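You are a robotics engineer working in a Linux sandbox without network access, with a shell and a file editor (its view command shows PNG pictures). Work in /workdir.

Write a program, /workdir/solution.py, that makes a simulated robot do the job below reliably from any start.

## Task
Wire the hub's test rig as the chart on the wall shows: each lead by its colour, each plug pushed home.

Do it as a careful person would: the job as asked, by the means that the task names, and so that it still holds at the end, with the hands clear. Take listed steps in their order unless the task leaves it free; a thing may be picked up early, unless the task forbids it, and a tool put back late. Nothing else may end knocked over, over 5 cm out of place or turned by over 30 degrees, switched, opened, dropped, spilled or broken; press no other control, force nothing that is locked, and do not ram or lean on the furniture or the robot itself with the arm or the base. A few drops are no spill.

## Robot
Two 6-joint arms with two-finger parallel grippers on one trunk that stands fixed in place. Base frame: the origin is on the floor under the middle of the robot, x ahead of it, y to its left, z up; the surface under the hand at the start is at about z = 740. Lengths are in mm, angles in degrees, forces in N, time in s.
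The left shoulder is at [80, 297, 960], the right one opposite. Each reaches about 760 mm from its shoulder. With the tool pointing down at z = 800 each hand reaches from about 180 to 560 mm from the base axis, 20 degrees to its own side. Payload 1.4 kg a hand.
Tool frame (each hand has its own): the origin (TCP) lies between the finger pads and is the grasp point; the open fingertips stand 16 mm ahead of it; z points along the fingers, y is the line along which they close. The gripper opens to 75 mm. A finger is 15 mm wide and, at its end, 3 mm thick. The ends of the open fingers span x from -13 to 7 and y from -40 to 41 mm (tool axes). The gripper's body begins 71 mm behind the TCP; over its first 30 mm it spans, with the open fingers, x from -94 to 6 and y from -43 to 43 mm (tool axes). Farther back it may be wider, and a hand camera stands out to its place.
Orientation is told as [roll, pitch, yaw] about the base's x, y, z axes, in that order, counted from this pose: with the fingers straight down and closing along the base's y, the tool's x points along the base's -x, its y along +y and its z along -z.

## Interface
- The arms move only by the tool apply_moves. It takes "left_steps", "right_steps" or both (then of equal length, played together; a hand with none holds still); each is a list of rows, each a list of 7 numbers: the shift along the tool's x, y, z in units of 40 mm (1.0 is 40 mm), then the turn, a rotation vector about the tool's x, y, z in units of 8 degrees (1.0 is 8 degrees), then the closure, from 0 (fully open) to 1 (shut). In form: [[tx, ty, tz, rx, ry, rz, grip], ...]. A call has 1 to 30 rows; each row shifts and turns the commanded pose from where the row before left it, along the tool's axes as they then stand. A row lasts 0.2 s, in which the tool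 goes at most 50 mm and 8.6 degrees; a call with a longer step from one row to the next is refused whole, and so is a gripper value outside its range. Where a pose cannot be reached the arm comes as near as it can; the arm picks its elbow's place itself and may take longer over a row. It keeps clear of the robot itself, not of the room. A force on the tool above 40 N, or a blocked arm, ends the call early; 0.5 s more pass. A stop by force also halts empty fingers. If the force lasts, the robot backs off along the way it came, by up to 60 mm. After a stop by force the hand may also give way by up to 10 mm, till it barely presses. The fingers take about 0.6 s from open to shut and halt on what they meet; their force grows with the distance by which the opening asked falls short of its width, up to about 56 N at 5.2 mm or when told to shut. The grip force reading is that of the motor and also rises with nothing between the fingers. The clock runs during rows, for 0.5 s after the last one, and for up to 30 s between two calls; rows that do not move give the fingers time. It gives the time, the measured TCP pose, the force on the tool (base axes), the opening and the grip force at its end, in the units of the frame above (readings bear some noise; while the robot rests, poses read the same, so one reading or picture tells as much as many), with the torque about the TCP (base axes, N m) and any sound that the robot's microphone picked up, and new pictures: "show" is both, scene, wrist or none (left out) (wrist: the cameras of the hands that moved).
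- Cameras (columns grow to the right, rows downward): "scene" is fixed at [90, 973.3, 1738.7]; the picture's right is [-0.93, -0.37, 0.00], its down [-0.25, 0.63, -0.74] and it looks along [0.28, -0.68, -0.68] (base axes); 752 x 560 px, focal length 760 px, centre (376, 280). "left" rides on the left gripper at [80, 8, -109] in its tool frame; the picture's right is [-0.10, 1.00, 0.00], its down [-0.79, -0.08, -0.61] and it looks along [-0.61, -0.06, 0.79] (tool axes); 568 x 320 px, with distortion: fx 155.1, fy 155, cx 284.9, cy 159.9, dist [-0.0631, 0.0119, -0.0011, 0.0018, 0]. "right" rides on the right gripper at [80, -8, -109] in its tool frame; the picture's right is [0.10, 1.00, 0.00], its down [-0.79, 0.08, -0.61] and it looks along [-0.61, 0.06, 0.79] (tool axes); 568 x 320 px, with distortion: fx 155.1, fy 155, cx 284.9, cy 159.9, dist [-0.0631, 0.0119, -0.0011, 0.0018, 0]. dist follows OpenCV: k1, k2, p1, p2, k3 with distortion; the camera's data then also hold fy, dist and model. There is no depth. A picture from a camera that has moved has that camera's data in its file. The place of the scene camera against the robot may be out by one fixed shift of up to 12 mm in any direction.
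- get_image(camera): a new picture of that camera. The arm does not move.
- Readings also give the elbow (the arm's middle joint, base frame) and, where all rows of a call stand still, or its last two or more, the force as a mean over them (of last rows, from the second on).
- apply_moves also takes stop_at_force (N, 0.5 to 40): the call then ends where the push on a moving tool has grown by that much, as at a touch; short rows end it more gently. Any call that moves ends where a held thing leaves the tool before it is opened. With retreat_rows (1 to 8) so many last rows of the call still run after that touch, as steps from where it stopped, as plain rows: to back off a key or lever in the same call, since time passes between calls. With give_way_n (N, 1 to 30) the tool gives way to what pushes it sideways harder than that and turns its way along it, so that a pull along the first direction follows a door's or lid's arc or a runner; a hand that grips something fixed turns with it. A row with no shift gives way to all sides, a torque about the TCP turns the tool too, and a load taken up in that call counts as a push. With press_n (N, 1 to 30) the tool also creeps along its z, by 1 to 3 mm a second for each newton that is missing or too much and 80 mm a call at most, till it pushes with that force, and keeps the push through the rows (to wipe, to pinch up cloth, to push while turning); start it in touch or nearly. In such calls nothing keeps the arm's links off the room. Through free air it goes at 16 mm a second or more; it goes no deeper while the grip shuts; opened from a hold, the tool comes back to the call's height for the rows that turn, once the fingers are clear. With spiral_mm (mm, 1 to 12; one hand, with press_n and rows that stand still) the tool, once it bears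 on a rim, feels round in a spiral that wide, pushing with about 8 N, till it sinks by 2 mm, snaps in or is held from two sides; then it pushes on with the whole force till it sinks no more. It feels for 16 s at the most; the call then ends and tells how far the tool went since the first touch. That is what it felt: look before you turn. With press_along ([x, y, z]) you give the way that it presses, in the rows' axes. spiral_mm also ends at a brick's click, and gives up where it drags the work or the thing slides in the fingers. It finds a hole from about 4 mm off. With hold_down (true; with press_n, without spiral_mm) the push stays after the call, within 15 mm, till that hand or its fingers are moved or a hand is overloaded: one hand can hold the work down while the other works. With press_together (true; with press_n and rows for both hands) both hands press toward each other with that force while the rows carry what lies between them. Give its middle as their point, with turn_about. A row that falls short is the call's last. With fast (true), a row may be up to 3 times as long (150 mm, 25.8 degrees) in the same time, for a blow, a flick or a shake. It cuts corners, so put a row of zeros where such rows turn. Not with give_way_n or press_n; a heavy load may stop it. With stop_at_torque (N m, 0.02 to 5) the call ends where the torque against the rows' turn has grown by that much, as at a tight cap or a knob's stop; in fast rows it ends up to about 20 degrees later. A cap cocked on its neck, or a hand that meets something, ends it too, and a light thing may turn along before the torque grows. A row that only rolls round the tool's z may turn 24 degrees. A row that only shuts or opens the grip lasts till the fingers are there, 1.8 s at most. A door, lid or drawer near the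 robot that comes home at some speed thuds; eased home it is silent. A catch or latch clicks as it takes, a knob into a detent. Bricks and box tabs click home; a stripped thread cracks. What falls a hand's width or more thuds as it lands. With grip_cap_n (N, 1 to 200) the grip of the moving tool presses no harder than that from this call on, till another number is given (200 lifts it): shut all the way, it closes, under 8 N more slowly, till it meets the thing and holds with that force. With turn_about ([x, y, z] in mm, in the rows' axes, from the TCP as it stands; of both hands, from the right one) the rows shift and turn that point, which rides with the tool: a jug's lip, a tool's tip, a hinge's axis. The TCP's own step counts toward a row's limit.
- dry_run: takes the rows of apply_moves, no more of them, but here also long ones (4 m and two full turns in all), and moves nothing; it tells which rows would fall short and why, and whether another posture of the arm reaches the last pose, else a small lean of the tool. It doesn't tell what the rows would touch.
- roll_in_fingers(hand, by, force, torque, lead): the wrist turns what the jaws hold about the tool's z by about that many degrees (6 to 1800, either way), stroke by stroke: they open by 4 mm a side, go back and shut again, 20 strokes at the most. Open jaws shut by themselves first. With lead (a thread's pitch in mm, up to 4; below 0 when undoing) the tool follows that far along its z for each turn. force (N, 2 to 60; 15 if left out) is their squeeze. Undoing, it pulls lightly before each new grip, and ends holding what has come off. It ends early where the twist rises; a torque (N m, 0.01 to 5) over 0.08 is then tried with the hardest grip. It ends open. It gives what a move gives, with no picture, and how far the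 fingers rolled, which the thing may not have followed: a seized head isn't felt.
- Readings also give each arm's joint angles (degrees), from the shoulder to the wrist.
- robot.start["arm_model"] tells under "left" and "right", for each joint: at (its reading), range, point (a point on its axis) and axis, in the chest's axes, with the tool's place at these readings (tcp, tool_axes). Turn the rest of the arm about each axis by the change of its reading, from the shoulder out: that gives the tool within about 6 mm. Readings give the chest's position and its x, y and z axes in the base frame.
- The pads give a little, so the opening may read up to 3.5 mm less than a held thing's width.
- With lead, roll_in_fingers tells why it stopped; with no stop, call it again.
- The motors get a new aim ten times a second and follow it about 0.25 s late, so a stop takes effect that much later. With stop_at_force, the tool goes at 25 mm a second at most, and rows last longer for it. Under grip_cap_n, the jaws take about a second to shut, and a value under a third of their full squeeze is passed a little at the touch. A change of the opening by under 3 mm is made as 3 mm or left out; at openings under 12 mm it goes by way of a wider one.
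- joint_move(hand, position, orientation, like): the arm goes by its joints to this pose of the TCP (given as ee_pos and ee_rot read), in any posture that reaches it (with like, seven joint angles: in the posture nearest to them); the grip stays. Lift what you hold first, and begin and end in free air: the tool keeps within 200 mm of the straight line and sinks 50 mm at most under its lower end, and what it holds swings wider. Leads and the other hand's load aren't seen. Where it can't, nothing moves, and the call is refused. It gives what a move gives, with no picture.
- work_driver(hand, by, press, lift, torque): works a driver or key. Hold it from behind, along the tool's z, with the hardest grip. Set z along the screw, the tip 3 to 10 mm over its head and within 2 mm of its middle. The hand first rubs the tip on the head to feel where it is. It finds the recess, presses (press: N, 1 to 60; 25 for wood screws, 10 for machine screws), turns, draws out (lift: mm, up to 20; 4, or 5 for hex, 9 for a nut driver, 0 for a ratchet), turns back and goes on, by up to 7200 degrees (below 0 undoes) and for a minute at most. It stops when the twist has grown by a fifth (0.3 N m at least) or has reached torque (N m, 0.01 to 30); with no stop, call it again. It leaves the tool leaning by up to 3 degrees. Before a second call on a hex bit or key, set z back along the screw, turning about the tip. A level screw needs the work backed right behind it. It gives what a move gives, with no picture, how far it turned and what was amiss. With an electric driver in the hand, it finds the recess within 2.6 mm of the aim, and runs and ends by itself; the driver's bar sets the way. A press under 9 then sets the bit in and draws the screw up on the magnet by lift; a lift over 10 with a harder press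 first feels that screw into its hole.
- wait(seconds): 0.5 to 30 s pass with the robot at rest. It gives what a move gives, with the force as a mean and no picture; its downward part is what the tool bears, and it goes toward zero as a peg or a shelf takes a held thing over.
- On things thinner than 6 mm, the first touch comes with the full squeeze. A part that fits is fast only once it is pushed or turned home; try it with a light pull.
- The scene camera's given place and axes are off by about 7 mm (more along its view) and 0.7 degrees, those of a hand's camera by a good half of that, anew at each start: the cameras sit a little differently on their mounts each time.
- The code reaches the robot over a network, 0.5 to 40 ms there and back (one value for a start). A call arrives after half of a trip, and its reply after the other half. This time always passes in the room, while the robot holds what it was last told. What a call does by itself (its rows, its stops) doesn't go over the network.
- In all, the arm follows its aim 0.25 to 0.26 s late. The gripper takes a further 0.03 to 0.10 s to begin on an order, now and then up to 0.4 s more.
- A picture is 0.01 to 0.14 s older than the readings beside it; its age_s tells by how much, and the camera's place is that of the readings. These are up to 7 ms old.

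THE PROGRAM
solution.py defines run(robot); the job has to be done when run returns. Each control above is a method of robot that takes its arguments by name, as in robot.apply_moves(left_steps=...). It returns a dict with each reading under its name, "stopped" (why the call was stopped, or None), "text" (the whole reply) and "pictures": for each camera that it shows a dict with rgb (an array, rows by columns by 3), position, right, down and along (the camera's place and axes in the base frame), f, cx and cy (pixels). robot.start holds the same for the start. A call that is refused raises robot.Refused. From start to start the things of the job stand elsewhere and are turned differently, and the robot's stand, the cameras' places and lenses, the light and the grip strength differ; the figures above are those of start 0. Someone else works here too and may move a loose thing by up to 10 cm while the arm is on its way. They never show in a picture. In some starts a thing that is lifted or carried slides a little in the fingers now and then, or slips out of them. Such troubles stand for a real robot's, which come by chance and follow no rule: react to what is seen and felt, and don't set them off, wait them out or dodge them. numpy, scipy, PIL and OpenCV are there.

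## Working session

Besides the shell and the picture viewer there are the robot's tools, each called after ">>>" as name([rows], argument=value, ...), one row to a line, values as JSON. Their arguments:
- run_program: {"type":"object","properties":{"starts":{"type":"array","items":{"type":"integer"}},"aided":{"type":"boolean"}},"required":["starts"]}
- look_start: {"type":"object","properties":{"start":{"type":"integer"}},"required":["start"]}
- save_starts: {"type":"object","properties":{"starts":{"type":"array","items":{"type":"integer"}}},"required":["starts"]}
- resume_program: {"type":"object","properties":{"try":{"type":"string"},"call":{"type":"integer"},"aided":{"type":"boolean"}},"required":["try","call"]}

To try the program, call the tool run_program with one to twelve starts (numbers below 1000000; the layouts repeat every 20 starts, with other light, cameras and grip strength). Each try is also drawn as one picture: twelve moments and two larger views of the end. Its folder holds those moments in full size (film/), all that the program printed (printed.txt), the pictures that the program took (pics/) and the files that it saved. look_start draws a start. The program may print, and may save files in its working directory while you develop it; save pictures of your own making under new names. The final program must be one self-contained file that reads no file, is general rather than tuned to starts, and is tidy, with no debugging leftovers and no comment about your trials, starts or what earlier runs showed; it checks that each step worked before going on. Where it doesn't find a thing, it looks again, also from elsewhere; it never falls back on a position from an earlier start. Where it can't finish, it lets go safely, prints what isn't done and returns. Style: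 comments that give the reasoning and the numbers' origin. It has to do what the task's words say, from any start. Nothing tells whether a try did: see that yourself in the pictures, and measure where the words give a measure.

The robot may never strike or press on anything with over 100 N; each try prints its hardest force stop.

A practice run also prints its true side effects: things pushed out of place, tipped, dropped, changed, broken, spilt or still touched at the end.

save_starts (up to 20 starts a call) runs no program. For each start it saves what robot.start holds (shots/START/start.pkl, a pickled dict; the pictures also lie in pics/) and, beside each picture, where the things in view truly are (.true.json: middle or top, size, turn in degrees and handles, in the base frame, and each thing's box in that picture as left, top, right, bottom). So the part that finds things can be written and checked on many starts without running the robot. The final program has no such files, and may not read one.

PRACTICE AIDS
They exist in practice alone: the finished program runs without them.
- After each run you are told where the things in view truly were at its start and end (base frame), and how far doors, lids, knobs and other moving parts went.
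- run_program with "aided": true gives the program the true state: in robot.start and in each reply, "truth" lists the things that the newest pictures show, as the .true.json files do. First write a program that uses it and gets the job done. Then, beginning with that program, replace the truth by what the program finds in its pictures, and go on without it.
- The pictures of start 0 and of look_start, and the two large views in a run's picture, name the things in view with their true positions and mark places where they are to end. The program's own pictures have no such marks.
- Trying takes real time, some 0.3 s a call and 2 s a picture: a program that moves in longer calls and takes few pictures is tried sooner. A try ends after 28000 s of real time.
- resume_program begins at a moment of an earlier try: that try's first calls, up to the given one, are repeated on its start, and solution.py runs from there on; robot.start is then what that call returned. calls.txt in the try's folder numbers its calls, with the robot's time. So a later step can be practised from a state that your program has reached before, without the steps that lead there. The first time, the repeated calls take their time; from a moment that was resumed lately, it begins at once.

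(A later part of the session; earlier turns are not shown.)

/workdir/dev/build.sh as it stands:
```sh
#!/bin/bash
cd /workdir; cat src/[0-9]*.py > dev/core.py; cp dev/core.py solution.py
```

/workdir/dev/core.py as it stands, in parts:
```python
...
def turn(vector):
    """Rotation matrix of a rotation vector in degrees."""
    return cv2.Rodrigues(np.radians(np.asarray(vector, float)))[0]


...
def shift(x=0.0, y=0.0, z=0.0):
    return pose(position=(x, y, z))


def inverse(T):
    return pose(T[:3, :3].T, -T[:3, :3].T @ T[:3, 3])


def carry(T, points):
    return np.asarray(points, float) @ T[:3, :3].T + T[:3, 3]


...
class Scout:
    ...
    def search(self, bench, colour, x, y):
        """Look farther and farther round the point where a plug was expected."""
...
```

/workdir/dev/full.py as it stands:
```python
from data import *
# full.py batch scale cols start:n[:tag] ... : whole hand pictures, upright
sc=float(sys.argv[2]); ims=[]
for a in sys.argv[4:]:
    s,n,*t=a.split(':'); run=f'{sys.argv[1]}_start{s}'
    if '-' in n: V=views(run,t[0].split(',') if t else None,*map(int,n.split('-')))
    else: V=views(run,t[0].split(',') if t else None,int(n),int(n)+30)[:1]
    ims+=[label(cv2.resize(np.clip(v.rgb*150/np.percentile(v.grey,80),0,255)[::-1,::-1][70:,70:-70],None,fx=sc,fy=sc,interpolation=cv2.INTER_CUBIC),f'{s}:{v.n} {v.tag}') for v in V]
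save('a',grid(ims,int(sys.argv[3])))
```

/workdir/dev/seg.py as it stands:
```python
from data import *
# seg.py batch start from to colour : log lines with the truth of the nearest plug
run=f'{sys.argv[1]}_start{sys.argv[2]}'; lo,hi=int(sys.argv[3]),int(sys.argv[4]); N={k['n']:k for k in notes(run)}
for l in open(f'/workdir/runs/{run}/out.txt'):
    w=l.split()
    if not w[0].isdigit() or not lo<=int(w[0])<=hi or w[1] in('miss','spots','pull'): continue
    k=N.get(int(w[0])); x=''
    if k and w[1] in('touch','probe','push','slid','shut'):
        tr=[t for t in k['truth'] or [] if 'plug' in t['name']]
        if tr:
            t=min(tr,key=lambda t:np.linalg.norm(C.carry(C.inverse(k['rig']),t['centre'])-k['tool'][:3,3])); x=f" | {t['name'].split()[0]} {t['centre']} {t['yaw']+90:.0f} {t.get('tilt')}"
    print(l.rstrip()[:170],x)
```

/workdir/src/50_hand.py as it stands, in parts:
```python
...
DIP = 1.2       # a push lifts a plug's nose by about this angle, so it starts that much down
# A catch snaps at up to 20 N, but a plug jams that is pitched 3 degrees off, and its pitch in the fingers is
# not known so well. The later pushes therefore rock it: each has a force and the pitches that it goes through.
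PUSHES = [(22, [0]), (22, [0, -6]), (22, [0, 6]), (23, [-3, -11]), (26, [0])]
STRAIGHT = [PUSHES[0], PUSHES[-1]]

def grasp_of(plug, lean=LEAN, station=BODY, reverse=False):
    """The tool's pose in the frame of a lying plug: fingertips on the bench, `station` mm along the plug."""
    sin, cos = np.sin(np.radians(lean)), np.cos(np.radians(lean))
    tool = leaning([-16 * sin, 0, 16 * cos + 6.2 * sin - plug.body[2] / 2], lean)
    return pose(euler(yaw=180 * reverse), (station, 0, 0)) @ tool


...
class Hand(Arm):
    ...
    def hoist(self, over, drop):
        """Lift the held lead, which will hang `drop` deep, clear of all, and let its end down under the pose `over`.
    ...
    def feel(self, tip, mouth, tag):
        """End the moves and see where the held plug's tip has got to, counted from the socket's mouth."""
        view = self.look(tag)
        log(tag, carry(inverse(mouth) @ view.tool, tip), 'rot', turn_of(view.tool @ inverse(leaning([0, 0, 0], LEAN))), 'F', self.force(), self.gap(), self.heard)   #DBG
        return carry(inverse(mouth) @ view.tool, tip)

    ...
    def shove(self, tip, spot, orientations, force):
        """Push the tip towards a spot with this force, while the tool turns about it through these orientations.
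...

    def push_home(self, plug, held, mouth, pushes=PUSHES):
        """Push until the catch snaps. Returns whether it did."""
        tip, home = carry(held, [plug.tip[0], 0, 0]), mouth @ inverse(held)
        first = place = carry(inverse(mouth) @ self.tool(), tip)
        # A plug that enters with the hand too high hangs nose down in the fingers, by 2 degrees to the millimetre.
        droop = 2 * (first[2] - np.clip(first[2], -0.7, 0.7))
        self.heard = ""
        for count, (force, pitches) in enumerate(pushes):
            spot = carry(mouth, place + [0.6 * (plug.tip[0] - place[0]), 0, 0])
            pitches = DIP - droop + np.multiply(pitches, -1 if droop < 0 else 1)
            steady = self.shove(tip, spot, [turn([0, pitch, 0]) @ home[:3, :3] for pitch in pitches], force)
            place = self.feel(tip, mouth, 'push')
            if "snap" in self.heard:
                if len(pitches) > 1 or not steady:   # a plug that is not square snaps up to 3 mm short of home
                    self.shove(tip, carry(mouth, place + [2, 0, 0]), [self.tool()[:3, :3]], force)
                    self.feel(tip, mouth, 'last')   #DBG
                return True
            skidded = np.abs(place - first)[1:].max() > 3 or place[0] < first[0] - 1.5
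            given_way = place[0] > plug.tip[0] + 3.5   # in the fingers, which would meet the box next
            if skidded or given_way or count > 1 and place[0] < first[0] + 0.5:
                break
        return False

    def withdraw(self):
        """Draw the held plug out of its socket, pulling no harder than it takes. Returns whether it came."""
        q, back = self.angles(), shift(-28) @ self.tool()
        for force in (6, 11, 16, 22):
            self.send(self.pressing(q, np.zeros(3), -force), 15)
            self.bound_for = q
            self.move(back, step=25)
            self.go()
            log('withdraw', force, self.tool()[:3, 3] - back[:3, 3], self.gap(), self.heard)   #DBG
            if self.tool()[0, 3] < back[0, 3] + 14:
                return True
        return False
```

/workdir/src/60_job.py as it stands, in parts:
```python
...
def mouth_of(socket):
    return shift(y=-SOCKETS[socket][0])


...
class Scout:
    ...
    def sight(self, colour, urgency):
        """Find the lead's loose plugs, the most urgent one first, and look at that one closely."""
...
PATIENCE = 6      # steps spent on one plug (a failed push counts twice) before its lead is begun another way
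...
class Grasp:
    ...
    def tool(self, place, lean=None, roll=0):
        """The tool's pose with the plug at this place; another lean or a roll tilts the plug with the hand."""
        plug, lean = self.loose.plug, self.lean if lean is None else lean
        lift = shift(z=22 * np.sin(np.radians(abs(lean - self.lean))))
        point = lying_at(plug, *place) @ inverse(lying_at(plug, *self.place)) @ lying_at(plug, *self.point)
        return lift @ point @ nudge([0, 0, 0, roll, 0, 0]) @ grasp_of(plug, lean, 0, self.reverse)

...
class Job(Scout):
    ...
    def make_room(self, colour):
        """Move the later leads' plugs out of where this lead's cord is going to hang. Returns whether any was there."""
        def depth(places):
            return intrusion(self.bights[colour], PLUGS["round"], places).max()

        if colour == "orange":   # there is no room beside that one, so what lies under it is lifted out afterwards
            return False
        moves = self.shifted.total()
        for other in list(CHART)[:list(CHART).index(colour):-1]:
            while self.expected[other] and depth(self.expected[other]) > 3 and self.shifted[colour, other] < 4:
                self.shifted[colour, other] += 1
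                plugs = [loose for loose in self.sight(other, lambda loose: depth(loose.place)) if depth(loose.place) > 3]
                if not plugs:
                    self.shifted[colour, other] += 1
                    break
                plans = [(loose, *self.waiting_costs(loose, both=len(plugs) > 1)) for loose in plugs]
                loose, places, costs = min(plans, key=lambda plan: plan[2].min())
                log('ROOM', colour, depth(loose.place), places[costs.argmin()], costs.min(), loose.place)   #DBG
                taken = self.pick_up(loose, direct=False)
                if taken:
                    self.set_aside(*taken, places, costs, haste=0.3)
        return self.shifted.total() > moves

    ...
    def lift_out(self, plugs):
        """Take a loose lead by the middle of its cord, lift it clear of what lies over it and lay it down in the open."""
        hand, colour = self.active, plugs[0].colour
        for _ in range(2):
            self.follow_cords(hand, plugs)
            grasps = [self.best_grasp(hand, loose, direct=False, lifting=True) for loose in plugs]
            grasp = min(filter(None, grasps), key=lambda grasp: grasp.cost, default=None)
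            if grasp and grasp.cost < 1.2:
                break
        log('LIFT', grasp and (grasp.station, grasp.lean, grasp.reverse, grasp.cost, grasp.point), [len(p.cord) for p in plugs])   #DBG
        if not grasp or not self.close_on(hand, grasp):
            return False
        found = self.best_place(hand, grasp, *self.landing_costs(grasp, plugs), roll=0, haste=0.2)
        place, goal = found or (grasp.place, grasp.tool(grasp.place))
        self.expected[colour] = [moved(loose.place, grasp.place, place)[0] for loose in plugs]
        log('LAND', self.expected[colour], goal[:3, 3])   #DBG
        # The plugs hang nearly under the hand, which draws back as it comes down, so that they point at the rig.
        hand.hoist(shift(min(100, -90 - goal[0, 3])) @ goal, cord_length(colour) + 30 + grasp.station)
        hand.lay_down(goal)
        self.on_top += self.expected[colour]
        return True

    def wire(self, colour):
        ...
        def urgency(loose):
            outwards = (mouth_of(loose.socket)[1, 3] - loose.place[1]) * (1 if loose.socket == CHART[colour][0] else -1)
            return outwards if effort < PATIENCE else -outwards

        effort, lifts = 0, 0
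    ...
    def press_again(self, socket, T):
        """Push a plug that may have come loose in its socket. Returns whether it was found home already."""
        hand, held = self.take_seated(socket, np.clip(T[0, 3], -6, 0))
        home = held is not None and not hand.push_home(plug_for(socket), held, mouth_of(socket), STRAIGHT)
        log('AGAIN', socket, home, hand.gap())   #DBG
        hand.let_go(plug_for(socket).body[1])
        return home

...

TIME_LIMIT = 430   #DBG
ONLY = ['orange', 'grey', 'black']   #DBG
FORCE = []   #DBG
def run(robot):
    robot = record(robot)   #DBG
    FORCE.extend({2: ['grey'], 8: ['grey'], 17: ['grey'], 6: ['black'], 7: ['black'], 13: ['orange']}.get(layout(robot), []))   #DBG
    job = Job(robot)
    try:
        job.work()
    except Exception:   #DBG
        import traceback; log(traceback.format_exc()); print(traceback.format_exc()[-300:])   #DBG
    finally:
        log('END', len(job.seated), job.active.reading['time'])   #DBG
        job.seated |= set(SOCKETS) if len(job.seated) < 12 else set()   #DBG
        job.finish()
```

```bash
cd /workdir && python3 dev/seg.py 021 11 74 92; python3 dev/seg.py 021 8 77 92; python3 dev/seg.py 021 7 62 101
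```

```text
74 SIGHT computer LAN (([-101.08 -142.03  -48.81] 8.82 6)) truth ((network (480.00 287.00 788.00) 0.00 90) (network (383.00 153.00 746.00) -48.00 90)) 
74 free [0.74 0.39 0.96] -0.74 8.43 0.79 
74 GRASP left (-13.20 40.00 False) 0.12 
78 down [-0.23  0.03 -0.06] [-1.28  1.03  1.03] [-3.7  0.8  7.4] 
80 down [ 0.12 -0.14 -0.16] [-1.29  0.32  0.39] [-6.7  4.1 11.5] 
81 halt left (stopped in row 1 (left hand): the force on the tool passed its limit at 40 N (the readings are from after the stop); the commanded pose is now the measured  
83 shut True 13.80 1.30  | orange [383.0, 153.0, 746.0] -49 90
87 SIGHT computer LAN (([-101.17 -143.04  -50.43] 8.70 6)) truth ((network (480.00 287.00 788.00) 0.00 90) (network (383.00 153.00 746.00) -50.00 90)) 
87 free [0.44 0.24 0.59] -0.30 5.91 0.53 
87 GRASP left (-13.20 40.00 False) 1.39 
91 down [-0.01  0.46 -0.26] [-1.45  0.49  0.56] [-1.5  1.5  8.3] 
77 SIGHT computer LAN (([-147.47 -159.46  -52.62] 8.43 5)) truth ((network (480.00 337.00 788.00) 0.00 90) (network (336.00 186.00 746.00) -53.00 90)) 
77 free [0.47 0.22 0.34] -0.65 7.09 -0.26 
77 GRASP left (-13.20 40.00 False) 0.22 
81 down [-0.15  0.2  -0.17] [-0.66  0.84  0.36] [-3.   3.2 12.6] 
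82 halt left (stopped in row 1 (left hand): the force on the tool passed its limit at 40 N (the readings are from after the stop); the commanded pose is now the measured  
84 shut True 13.90 0.54  | orange [334.0, 189.0, 746.0] -53 90
88 SIGHT computer LAN (([-152.23 -156.48  -62.59] 8.37 7)) truth ((network (480.00 337.00 788.00) 0.00 90) (network (333.00 190.00 746.00) -63.00 90)) 
88 free [0.45 0.16 0.24] -0.86 5.68 0.72 
88 GRASP left (-13.20 40.00 False) 1.36 
92 down [-0.01 -0.01 -0.09] [-0.7   1.14  0.32] [-1.8  1.9  8.3] 
62 SIGHT computer LAN (([-157.21 -156.93  -70.88] 9.89 27)) truth ((network (529.00 237.00 788.00) 0.00 89) (network (380.00 91.00 746.00) -71.00 90)) 
62 free [ 0.32  0.01 -0.  ] -0.59 7.16 -0.14 
62 GRASP left (-13.20 40.00 False) 0.16 
66 down [-0.42  0.13 -0.04] [-0.27 -0.08  0.38] [-1.9  1.5  6.4] 
68 shut True 12.80 0.49  | orange [378.0, 91.0, 746.0] -70 90
68 TRY computer_LAN network 0 
72 short -1.07 -0.57 
72 slid [ -0.31   0.55  -0.11   0.01 -10.16   0.84] 1.73  | orange [513.0, 176.0, 782.0] -1 109
78 touch [-1.27  0.68 -0.89] rot [0.72 1.82 0.13] F [-4.   0.1  1.6] 12.80  | orange [518.0, 178.0, 784.0] 0 109
80 probe [ 0.71  0.5  -3.21] rot [0.69 1.56 0.13] F [-2.5  0.8 -2. ] 12.80  | orange [520.0, 177.0, 782.0] 0 110
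82 push [ 2.31  0.58 -4.15] rot [ 0.8   8.61 -0.77] F [-2.7  0.7 -0.1] 12.80  | orange [521.0, 178.0, 784.0] -1 102
84 push [ 4.28  0.48 -4.26] rot [ 0.47 14.57 -0.65] F [-5.5  2.6 -1.3] 12.80  | orange [523.0, 178.0, 786.0] -1 95
86 push [ 6.74  0.43 -1.34] rot [-0.4   2.6  -0.72] F [-3.   1.2  3.6] 12.80  | orange [523.0, 178.0, 785.0] -1 99
87 halt left (stopped in row 8 (left hand): the force on the tool passed its limit at 40 N (the readings are from after the stop); the commanded pose is now the measured  
89 push [ 5.8   0.65 -2.03] rot [ 1.25 14.91 -0.19] F [-1.6  0.2  1.7] 12.80  | orange [522.0, 178.0, 789.0] -1 86
90 halt left (stopped in row 11 (left hand): the arm was blocked (hand on something outside); the commanded pose is now the measured one) 
92 push [11.34  0.56 -0.75] rot [-0.43  8.68 -0.03] F [ 1.1  0.3 -1. ] 12.80  | orange [527.0, 177.0, 788.0] 0 91
92 FAILED computer LAN 2 12.80 
93 withdraw 6 [25.09 -2.41 -0.02] 12.80 
94 withdraw 11 [-0.66 -0.14  0.59] 12.80 
94 ASIDE [-80. -60.   0.] False True 
101 SIGHT computer LAN (([-63.81 -79.21 -17.06] 9.61 7)) truth ((network (529.00 237.00 788.00) 0.00 90) (network (466.00 161.00 746.00) -17.00 90)) 
101 free [ 0.29 -0.03 -0.  ] -0.82 1.33 -1.36 
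101 GRASP left (-13.20 40.00 False) 0.01 
```

```bash
cd /workdir/dev && python3 full.py 021 1.5 2 0:163-167:hover 0:197-203 && python3 seg.py 021 0 165 260
```

```text
165 SIGHT supply 12 V (([-50.93 -18.44 137.62] 10.29 5) ([-66.94  -9.52 148.02] 10.98 5)) truth ((round (456.00 410.00 745.00) -40.00 90) (round (460.00 393.00 746.00) -3 
169 LIFT (-13.20 25 True 4.32 [-55.74 -16.51 148.02]) (5 6) 
173 down [-0.15 -0.17 -0.1 ] [ 2.34 -0.96  3.41] [-1.3 -0.8  4.9] 
175 down [-0.2  -0.36 -0.08] [ 2.73 -0.17  1.68] [-2.3 -1.2  5.8] 
177 shut True 2.60 0.53  | black [460.0, 407.0, 746.0] -39 97
177 free [-9.08  5.61  3.36] 1.40 0.00 6.43 
179 NO GRASP 
193 SIGHT computer 12 V (([-37.84 -24.49 -34.39] 10.05 27)) truth ((round (459.00 410.00 745.00) -41.00 90) (round (457.00 393.00 745.00) -56.00 90)) 
197 LIFT (-152 25 False 1.84 [-171.64   17.63   49.61]) (27) 
201 down [-0.2   0.21 -0.06] [-2.35 -0.05  2.2 ] [-2.2 -2.2 10.5] 
203 down [-0.22  0.16 -0.03] [-2.04  0.    1.63] [-5.8 -2.3 13.3] 
205 shut True 0.00 1.95  | black [459.0, 409.0, 745.0] -41 90
205 LAND ([-110. -130.    0.]) [-244.91 -177.54  -30.28] 
229 SIGHT computer 12 V (([-32.02 -30.29 -38.85] 9.42 15)) truth ((round (459.00 410.00 745.00) -41.00 90) (round (458.00 394.00 745.00) -54.00 90)) 
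233 LIFT (-152 25 False 2.12 [-166.06   26.87   24.15]) (27) 
237 down [ 0.12 -0.45 -0.08] [-0.39 -0.32 -0.32] [-1.9 -3.   7.7] 
239 shut True 0.90 -0.25  | black [455.0, 397.0, 745.0] -47 90
239 LAND ([-110. -138.    0.]) [-249.62 -176.32  -21.  ] 
259 SIGHT computer 12 V (([-111.74 -176.02    3.48] 7.57 5) ([-102.61 -199.57   -5.58] 8.59 6)) truth ((round (369.00 260.00 745.00) 2.00 90) (round (375.00 238.00 745.00 
259 free [-4.16  0.67  3.18] 0.80 0.00 -6.03 
259 GRASP left (-13.20 40.00 False) 1.45 
```

View /workdir/dev/a.png

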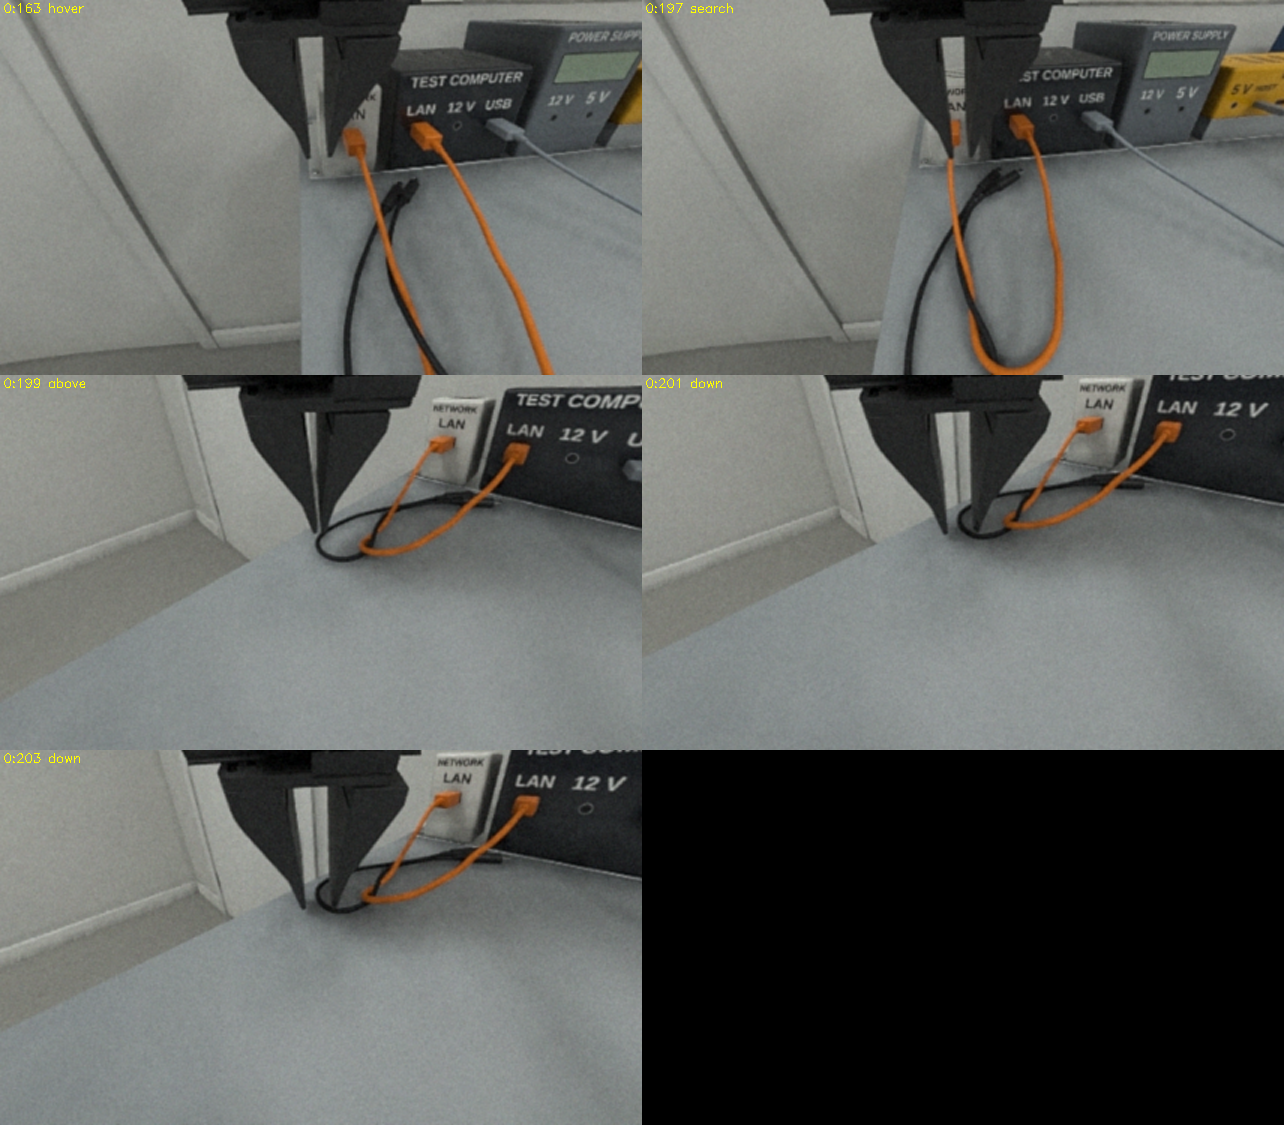

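```bash
cd /workdir && cat > dev/multi.py <<'E'
import sys,re,glob
# multi.py batch,... : every insertion that took more than one push
for b in sys.argv[1].split(','):
  tot=0
  for d in sorted(glob.glob(f'/workdir/runs/{b}_start*')):
    cur=None
    for l in open(d+'/out.txt'):
        w=l.split()
        if len(w)<2: continue
        if w[1]=='TRY': cur=[f"{d[-11:].split('_')[-1]}:{w[0]} {w[3]:7s}"]; n=0; ent=''
        elif cur and w[1]=='slid': cur.append('slid %.0f'%float(re.search(r'\[(.*?)\]',l)[1].split()[4]))
        elif cur and w[1] in('probe','push','last'):
            p=[float(x) for x in re.search(r'\[(.*?)\]',l)[1].split()]; r=[float(x) for x in re.search(r'rot \[(.*?)\]',l)[1].split()]
            t=re.search(r'\| \w+ \[(.*?)\] (\S+) (\S+)',l); tt=f"<{t[1].split(',')[0][-4:-2]},{90-int(t[3])}>" if t else ''
            s=f"x{p[0]:.1f} z{p[2]:.1f} p{r[1]:.0f}{tt}"+('!' if 'snap' in l else '')
            if w[1]=='probe': ent=s
            else:
                if n==0: cur.append(ent+' ||')
                cur.append(s+' |'); n+=w[1]=='push'
        elif cur and w[1] in('DONE','FAILED'):
            tot+=1
            if n>1 or w[1]=='FAILED': print(b,*cur,w[1])
            cur=None
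  print(b,'total',tot)
E
python3 dev/multi.py 019,020,021
```

```text
019 start1:461 round   slid 2 x1.5 z-1.4 p-2 || x2.8 z-1.4 p-2 | x2.9 z-1.4 p-2 | FAILED
019 start1:511 round   slid 1 x2.1 z-0.8 p-1 || x3.4 z-0.8 p-1 | x3.5 z-0.8 p-1 | FAILED
019 start10:512 round   slid -5 x0.5 z-1.1 p-4 || x1.9 z-2.1 p-3 | x2.0 z-2.4 p-3 | FAILED
019 start12:156 wide    slid -3 x1.2 z-0.1 p-1 || x3.9 z0.0 p-1 | x5.6 z0.1 p-1 | FAILED
019 start12:209 wide    slid -1 x0.2 z-0.1 p1 || x0.4 z-0.1 p2 | x6.7 z-0.2 p1! | DONE
019 start12:728 round   slid -0 FAILED
019 start14:400 network slid -2 x0.8 z0.8 p0 || x4.7 z0.7 p-0 | x6.7 z0.5 p-0 | FAILED
019 start14:431 network slid -1 x3.7 z-0.4 p-1 || x5.8 z-0.2 p-2 | x9.8 z0.5 p-2! | DONE
019 start14:564 round   slid -0 x4.5 z-0.3 p-2 || x6.0 z-0.2 p-2 | x10.4 z0.8 p-3! | DONE
019 start15:330 network slid -1 x3.0 z0.4 p-2 || x4.9 z0.4 p-2 | x6.9 z0.5 p-2 | FAILED
019 start15:543 round   slid 3 x1.0 z-1.3 p-2 || x2.3 z-1.4 p-2 | x6.4 z0.2 p-3! | DONE
019 start17:297 narrow  slid 1 x-0.2 z2.7 p2 || x0.4 z2.6 p2 | x-12.7 z-3.4 p6 | FAILED
019 start17:396 narrow  slid 4 FAILED
019 start17:503 network slid -3 x2.3 z0.3 p-2 || x4.5 z0.6 p-3 | x8.4 z0.8 p-4! | DONE
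019 start17:540 network slid -1 x2.2 z0.5 p-3 || x3.9 z0.6 p-3 | x4.0 z0.6 p-3 | FAILED
019 start17:579 network slid -2 FAILED
019 start17:603 network slid -4 x-0.1 z0.2 p-4 || x1.5 z0.3 p-4 | x2.1 z0.4 p-5 | FAILED
019 start17:640 network slid -1 x2.4 z0.1 p-2 || x5.2 z0.1 p-2 | x9.2 z0.9 p-2! | DONE
019 start18:157 wide    slid -1 FAILED
019 start18:489 network slid -1 x3.9 z0.6 p-2 || x5.7 z0.6 p-2 | x7.4 z0.7 p-3 | FAILED
019 start18:518 network slid -1 x4.5 z0.4 p-2 || x6.3 z0.5 p-2 | x7.8 z0.7 p-2 | FAILED
019 start18:545 network slid -0 x3.8 z0.2 p-3 || x5.5 z0.2 p-3 | x5.5 z0.2 p-3 | FAILED
019 start18:572 network slid -1 x3.8 z0.6 p-2 || x5.6 z0.6 p-2 | x5.7 z0.7 p-2 | FAILED
019 start18:635 network slid -0 x0.1 z1.9 p1 || x1.0 z1.8 p2 | x-0.8 z2.1 p3 | FAILED
019 start18:742 network slid -2 x2.3 z-0.3 p-2 || x3.9 z-0.2 p-2 | x5.1 z-0.2 p-2 | FAILED
019 start19:164 narrow  slid -7 FAILED
019 start3:145 wide    slid -5 x4.7 z1.3 p-3 || x8.8 z1.4 p-3 | x9.0 z1.5 p-3 | FAILED
019 start3:401 network slid -4 x2.1 z0.1 p-2 || x4.0 z0.1 p-2 | x5.5 z0.2 p-2 | FAILED
019 start3:722 wide    slid -4 FAILED
019 start3:747 wide    slid 0 x1.5 z-0.3 p-1 || x1.6 z-0.2 p0 | x-3.8 z-2.5 p2 | FAILED
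019 start3:798 wide    slid 0 x2.9 z3.1 p-1 || x3.2 z2.9 p-1 | x3.4 z3.0 p-1 | FAILED
019 start4:175 wide    slid -4 FAILED
019 start4:335 wide    slid -1 x2.9 z-0.1 p-2 || x3.1 z-0.1 p-2 | x2.9 z-0.0 p-1 | FAILED
019 start5:408 network slid -4 x4.0 z0.3 p-2 || x8.0 z0.5 p-2 | x8.2 z0.7 p-3 | FAILED
019 start8:237 wide    slid -3 x0.6 z2.7 p0 || x0.6 z2.7 p-0 | x-0.4 z2.9 p1 | FAILED
019 start8:432 network slid -1 x1.3 z-0.8 p1 || x4.3 z-1.0 p1 | x4.5 z-1.1 p1 | FAILED
019 start8:580 round   slid -1 x2.3 z-1.0 p-2 || x3.7 z-0.9 p-1 | x8.3 z0.1 p-2! | DONE
019 start8:749 wide    slid -4 x1.6 z1.5 p1 || x1.7 z1.3 p2 | x-0.3 z1.4 p4 | FAILED
019 total 205
020 start13:324 network slid -2 x-0.8 z1.7 p3 || x1.1 z1.4 p2 | x1.7 z0.4 p7 | x2.9 z0.1 p3 | x2.7 z-3.0 p9 | FAILED
020 start13:384 network slid 0 x0.1 z2.2 p3 || x2.4 z1.9 p2 | x2.5 z0.7 p6 | x2.7 z0.7 p3 | x2.8 z-2.3 p9 | FAILED
020 start13:430 network slid -2 x0.2 z1.9 p1 || x2.3 z1.6 p2 | x2.4 z0.3 p6 | x2.8 z0.3 p2 | x2.5 z-2.2 p9 | FAILED
020 start13:686 round   slid 3 FAILED
020 start17:274 wide    slid 2 x-0.2 z0.8 p2 || x2.0 z0.7 p1 | x5.9 z0.3 p5! | DONE
020 start17:595 round   slid -5 FAILED
020 start18:131 wide    slid 5 x0.1 z0.7 p1 || x2.1 z0.5 p0 | x3.0 z0.2 p5 | x6.7 z0.3 p-5! | DONE
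020 start18:269 wide    slid 1 FAILED
020 start18:295 wide    slid -6 FAILED
020 start18:678 round   slid 1 x3.5 z1.4 p-0 || x4.8 z1.2 p1 | x4.8 z0.8 p6 | x7.5 z1.3 p-4 | x7.8 z0.7 p4! | DONE
020 start2:395 wide    slid -5 x1.2 z-0.9 p1 || x3.7 z-0.8 p2 | x7.7 z-0.7 p7! | DONE
020 start7:368 network slid -2 x2.3 z-1.9 p2 || x6.3 z-1.9 p1 | x10.1 z-2.6 p5! | DONE
020 start7:437 network slid -2 x2.1 z-3.5 p2 || x4.0 z-3.5 p2 | x8.8 z-3.0 p6! | DONE
020 start7:718 round   slid 2 FAILED
020 start7:782 round   slid 2 x1.3 z0.8 p1 || x1.9 z0.6 p1 | x2.0 z0.5 p5 | x6.0 z0.2 p-4 | x5.8 z-2.2 p3 | FAILED
020 start9:161 wide    slid 3 x1.9 z2.7 p1 || x1.4 z2.7 p1 | x1.7 z2.8 p5 | x8.5 z2.4 p-4! | DONE
020 start9:452 network slid -2 x-3.6 z0.0 p4 || x-0.4 z-0.2 p2 | x-0.5 z-1.1 p7 | x4.3 z-1.9 p2! | DONE
020 start9:880 round   slid -1 FAILED
020 total 210
021 start11:330 round   slid -2 x1.0 z2.3 p2 || x1.4 z2.3 p-0 | x2.5 z2.2 p-6 | x2.5 z1.9 p5 | x7.6 z2.2 p-12! | x8.0 z2.1 p-12! | DONE
021 start13:92 network slid -6 x2.7 z-0.6 p0 || x5.0 z-0.8 p3 | x9.4 z0.1 p-4! | x9.4 z0.3 p-4! | DONE
021 start13:289 round   slid -2 x0.6 z0.5 p1 || x2.8 z0.7 p2 | x7.6 z0.0 p-4! | x7.5 z0.1 p-4! | DONE
021 start18:286 round   slid 1 x1.9 z0.7 p1 || x3.0 z1.6 p2 | x4.1 z1.6 p-3 | x2.4 z1.5 p8 | FAILED
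021 start18:331 round   slid -6 x1.4 z3.7 p3 || x1.6 z3.7 p-1 | x2.6 z3.6 p-8 | x2.9 z3.2 p3 | x5.7 z3.5 p-13 | x6.3 z0.8 p-3 | FAILED
021 start7:68 network slid -10 x0.7 z-3.2 p2 || x2.3 z-4.2 p9 | x4.3 z-4.3 p15 | x6.7 z-1.3 p3 | x5.8 z-2.0 p15 | x11.3 z-0.8 p9 | FAILED
021 start9:86 network slid 0 x0.7 z1.2 p0 || x3.4 z1.0 p0 | x8.2 z1.0 p-6! | x9.7 z1.0 p-6! | DONE
021 total 81
```

```bash
cd /workdir && python3 - <<'E'
p='src/50_hand.py'; s=open(p).read()
a=s.index("# A catch snaps at up to 20 N, but"); b=s.index("def grasp_of")
s=s[:a]+'''PUSHES = (22, 22, 22, 23, 24, 26)   # in newtons; a catch snaps at up to 20
ROCK = 6.5      # a plug jams that is pitched half as many degrees off its socket


'''+s[b:]
a=s.index("    def push_home("); b=s.index("    def withdraw(")
s=s[:a]+'''    def push_home(self, plug, held, mouth, pushes=PUSHES):
        """Push until the catch snaps. Returns whether it did.

        The plug's pitch in the fingers is not well known, so all pushes but the
        first rock it, farther and farther to the side that lets it in deeper.
        """
        tip, home = carry(held, [plug.tip[0], 0, 0]), mouth @ inverse(held)
        first = place = carry(inverse(mouth) @ self.tool(), tip)
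        # A plug that enters with the hand too high hangs nose down in the fingers, by 2 degrees to the millimetre.
        droop = 2 * (first[2] - np.clip(first[2], -0.7, 0.7))
        side, rocked, sweep = 1 if droop < 0 else -1, Counter(), np.zeros(1)
        self.heard = ""
        for count, force in enumerate(pushes):
            spot = carry(mouth, place + [0.6 * (plug.tip[0] - place[0]), 0, 0])
            pitches = np.clip(DIP - droop + sweep, -20, 12)   # beyond these the hand meets the bench or the boxes
            steady = self.shove(tip, spot, [turn([0, pitch, 0]) @ home[:3, :3] for pitch in pitches], force)
            before, place = place, self.feel(tip, mouth, 'push')
            if "snap" in self.heard:
                if count or not steady:   # a plug that is not square snaps up to 3 mm short of home
                    self.shove(tip, carry(mouth, place + [2, 0, 0]), [self.tool()[:3, :3]], force)
                    self.feel(tip, mouth, 'last')   #DBG
                return True
            skidded = np.abs(place - first)[1:].max() > 3 or place[0] < first[0] - 1.5
            given_way = place[0] > plug.tip[0] + 3.5   # in the fingers, which would meet the box next
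            if skidded or given_way or count > 1 and place[0] < first[0] + 0.5:
                break
            if count and place[0] < before[0] + 0.7:
                side = -side
            sweep = side * ROCK * (rocked[side] + np.arange(2))
            rocked[side] += 1
        return False

'''+s[b:]
open(p,'w').write(s)
p='src/60_job.py'; s=open(p).read()
s=s.replace("mouth_of(socket), STRAIGHT)","mouth_of(socket), PUSHES[-1:])")
s=s.replace("hand.hoist(shift(min(100, -90 - goal[0, 3])) @ goal,","hand.hoist(shift(min(place[0] - 20, -90) - goal[0, 3]) @ goal,")
s=s.replace("""            return outwards if effort < PATIENCE else -outwards
""","""            outwards += 60 * (loose.socket == "supply 12 V")   # its mate then swings away from the grey bight, not under it
            return outwards if effort < PATIENCE else -outwards
""")
old=s[s.index("            while self.expected[other] and depth("):s.index("                if not plugs:\n                    self.shifted")]
new='''            while self.expected[other] and self.shifted[colour, other] < 4:
                allowed = 3 + 5 * self.shifted[colour, other]   # a cord draws its plug back a little after each move
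                if depth(self.expected[other]) < allowed:
                    break
                self.shifted[colour, other] += 1
                plugs = self.sight(other, lambda loose: depth(loose.place))
                plugs = [loose for loose in plugs if depth(loose.place) > allowed]
'''
s=s.replace(old,new)
s=s.replace("TIME_LIMIT = 430   #DBG\nONLY = ['orange', 'grey', 'black']   #DBG","TIME_LIMIT = 1400   #DBG\nONLY = []   #DBG")
s=s.replace("{2: ['grey'], 8: ['grey'], 17: ['grey'], 6: ['black'], 7: ['black'], 13: ['orange']}","{}")
open(p,'w').write(s)
E
bash dev/build.sh; sed -n '/def make_room/,/def take_seated/p' src/60_job.py; cd dev; timeout 500 python3 mock.py 019 8 2 400 2>&1 | grep -v "^Not done" | head -8; grep -c push /tmp/mock.txt; grep INSPECT ../runs/020_start2/out.txt | head -20
```

```text
    def make_room(self, colour):
        """Move the later leads' plugs out of where this lead's cord is going to hang. Returns whether any was there."""
        def depth(places):
            return intrusion(self.bights[colour], PLUGS["round"], places).max()

        if colour == "orange":   # there is no room beside that one, so what lies under it is lifted out afterwards
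            return False
        moves = self.shifted.total()
        for other in list(CHART)[:list(CHART).index(colour):-1]:
            while self.expected[other] and self.shifted[colour, other] < 4:
                allowed = 3 + 5 * self.shifted[colour, other]   # a cord draws its plug back a little after each move
                if depth(self.expected[other]) < allowed:
                    break
                self.shifted[colour, other] += 1
                plugs = self.sight(other, lambda loose: depth(loose.place))
                plugs = [loose for loose in plugs if depth(loose.place) > allowed]
                if not plugs:
                    self.shifted[colour, other] += 1
                    break
                plans = [(loose, *self.waiting_costs(loose, both=len(plugs) > 1)) for loose in plugs]
                loose, places, costs = min(plans, key=lambda plan: plan[2].min())
                log('ROOM', colour, depth(loose.place), places[costs.argmin()], costs.min(), loose.place)   #DBG
                taken = self.pick_up(loose, direct=False)
                if taken:
                    self.set_aside(*taken, places, costs, haste=0.3)
        return self.shifted.total() > moves

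    def take_seated(self, socket, depth=0.0):
cpu 44.67420673370361 clock [459.39999999999947]
Sat Dec 26 17:40:38 2026    /tmp/prof

         19055911 function calls (19052906 primitive calls) in 44.671 seconds

   Ordered by: cumulative time
   List reduced from 464 to 8 due to restriction <8>

7
703 INSPECT hub 1 [0.28 0.27] [-0.69  0.01 -0.51  0.23  0.78  2.25] ()
703 INSPECT tester C [-0.05 -0.06] [-0.86  0.96  0.31 -0.26 -2.61  0.83] ()
703 INSPECT tester A [-0.04  0.03 -0.   -0.04] [-0.89  0.68  0.44  0.37 -0.95  1.14] ((wide (528.00 -155.00 788.00) 0.00 90) (narrow (526.00 -296.00 788.00) 0.00 90))
703 INSPECT hub 2 [0.2  0.32] [-0.23  0.93 -0.62 -0.76  1.44  1.71] ((wide (528.00 -155.00 788.00) 0.00 90) (narrow (526.00 -296.00 788.00) 0.00 90))
703 INSPECT hub 4 [0.36 0.24 0.5 ] [-1.67  0.44  0.58 -0.48 -1.59  0.92] ()
703 INSPECT tester B [-0.08 -0.04] [-1.17  0.25  0.6   0.23 -1.89 -0.34] ()
703 INSPECT hub 3 [0.32 0.55 0.45] [-0.7   0.55 -0.56 -0.44  1.24  0.85] ()
703 INSPECT tester D [-0.03  0.01 -0.08] [-3.39  0.56  0.9  -0.14 -3.59 -0.1 ] ()
703 INSPECT network LAN [0.47 0.43 0.57] [ 0.12  0.3  -0.45  0.14  1.63  1.19] ((network (529.00 237.00 788.00) 0.00 90) (network (529.00 177.00 788.00) 0.00 89))
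703 INSPECT computer LAN [-0.02 -0.02] [-0.73  0.18  0.41 -0.21  0.51  0.78] ((network (529.00 237.00 788.00) 0.00 90) (network (529.00 177.00 788.00) 0.00 89))
703 INSPECT hub HOST [-0.02  0.13] [-0.67 -0.14 -0.37 -0.26  0.8   0.  ] ((wide (527.00 105.00 788.00) 0.00 89) (narrow (526.00 -95.00 788.00) 0.00 90))
703 INSPECT computer USB [0.07 0.06] [-1.26 -0.28  0.91 -0.36 -1.4   0.53] ((wide (527.00 105.00 788.00) 0.00 89) (narrow (526.00 -95.00 788.00) 0.00 90))
703 INSPECT hub 5 V [-0.07 -0.39 -0.19] [-3.03 -0.15  0.93  0.16 -5.24 -0.24] ((round (528.00 1.00 788.00) 180.00 90) (round (528.00 -65.00 787.00) 2.00 92))
703 INSPECT supply 5 V [-0.14 -0.22] [-3.09 -0.15  0.7  -0.03 -0.73  0.13] ((round (528.00 1.00 788.00) 180.00 90) (round (528.00 -65.00 787.00) 2.00 92))
703 INSPECT computer 12 V [-0.19 -0.17] [ 3.41 -0.28  0.81 -0.13 -0.33  0.38] ((round (528.00 141.00 788.00) 0.00 90) (round (528.00 41.00 788.00) 0.00 91))
703 INSPECT supply 12 V [0.47 0.49] [ 0.41 -0.01  0.15 -0.1  -1.13  0.84] ((round (528.00 141.00 788.00) 0.00 90) (round (528.00 41.00 788.00) 0.00 91))
```

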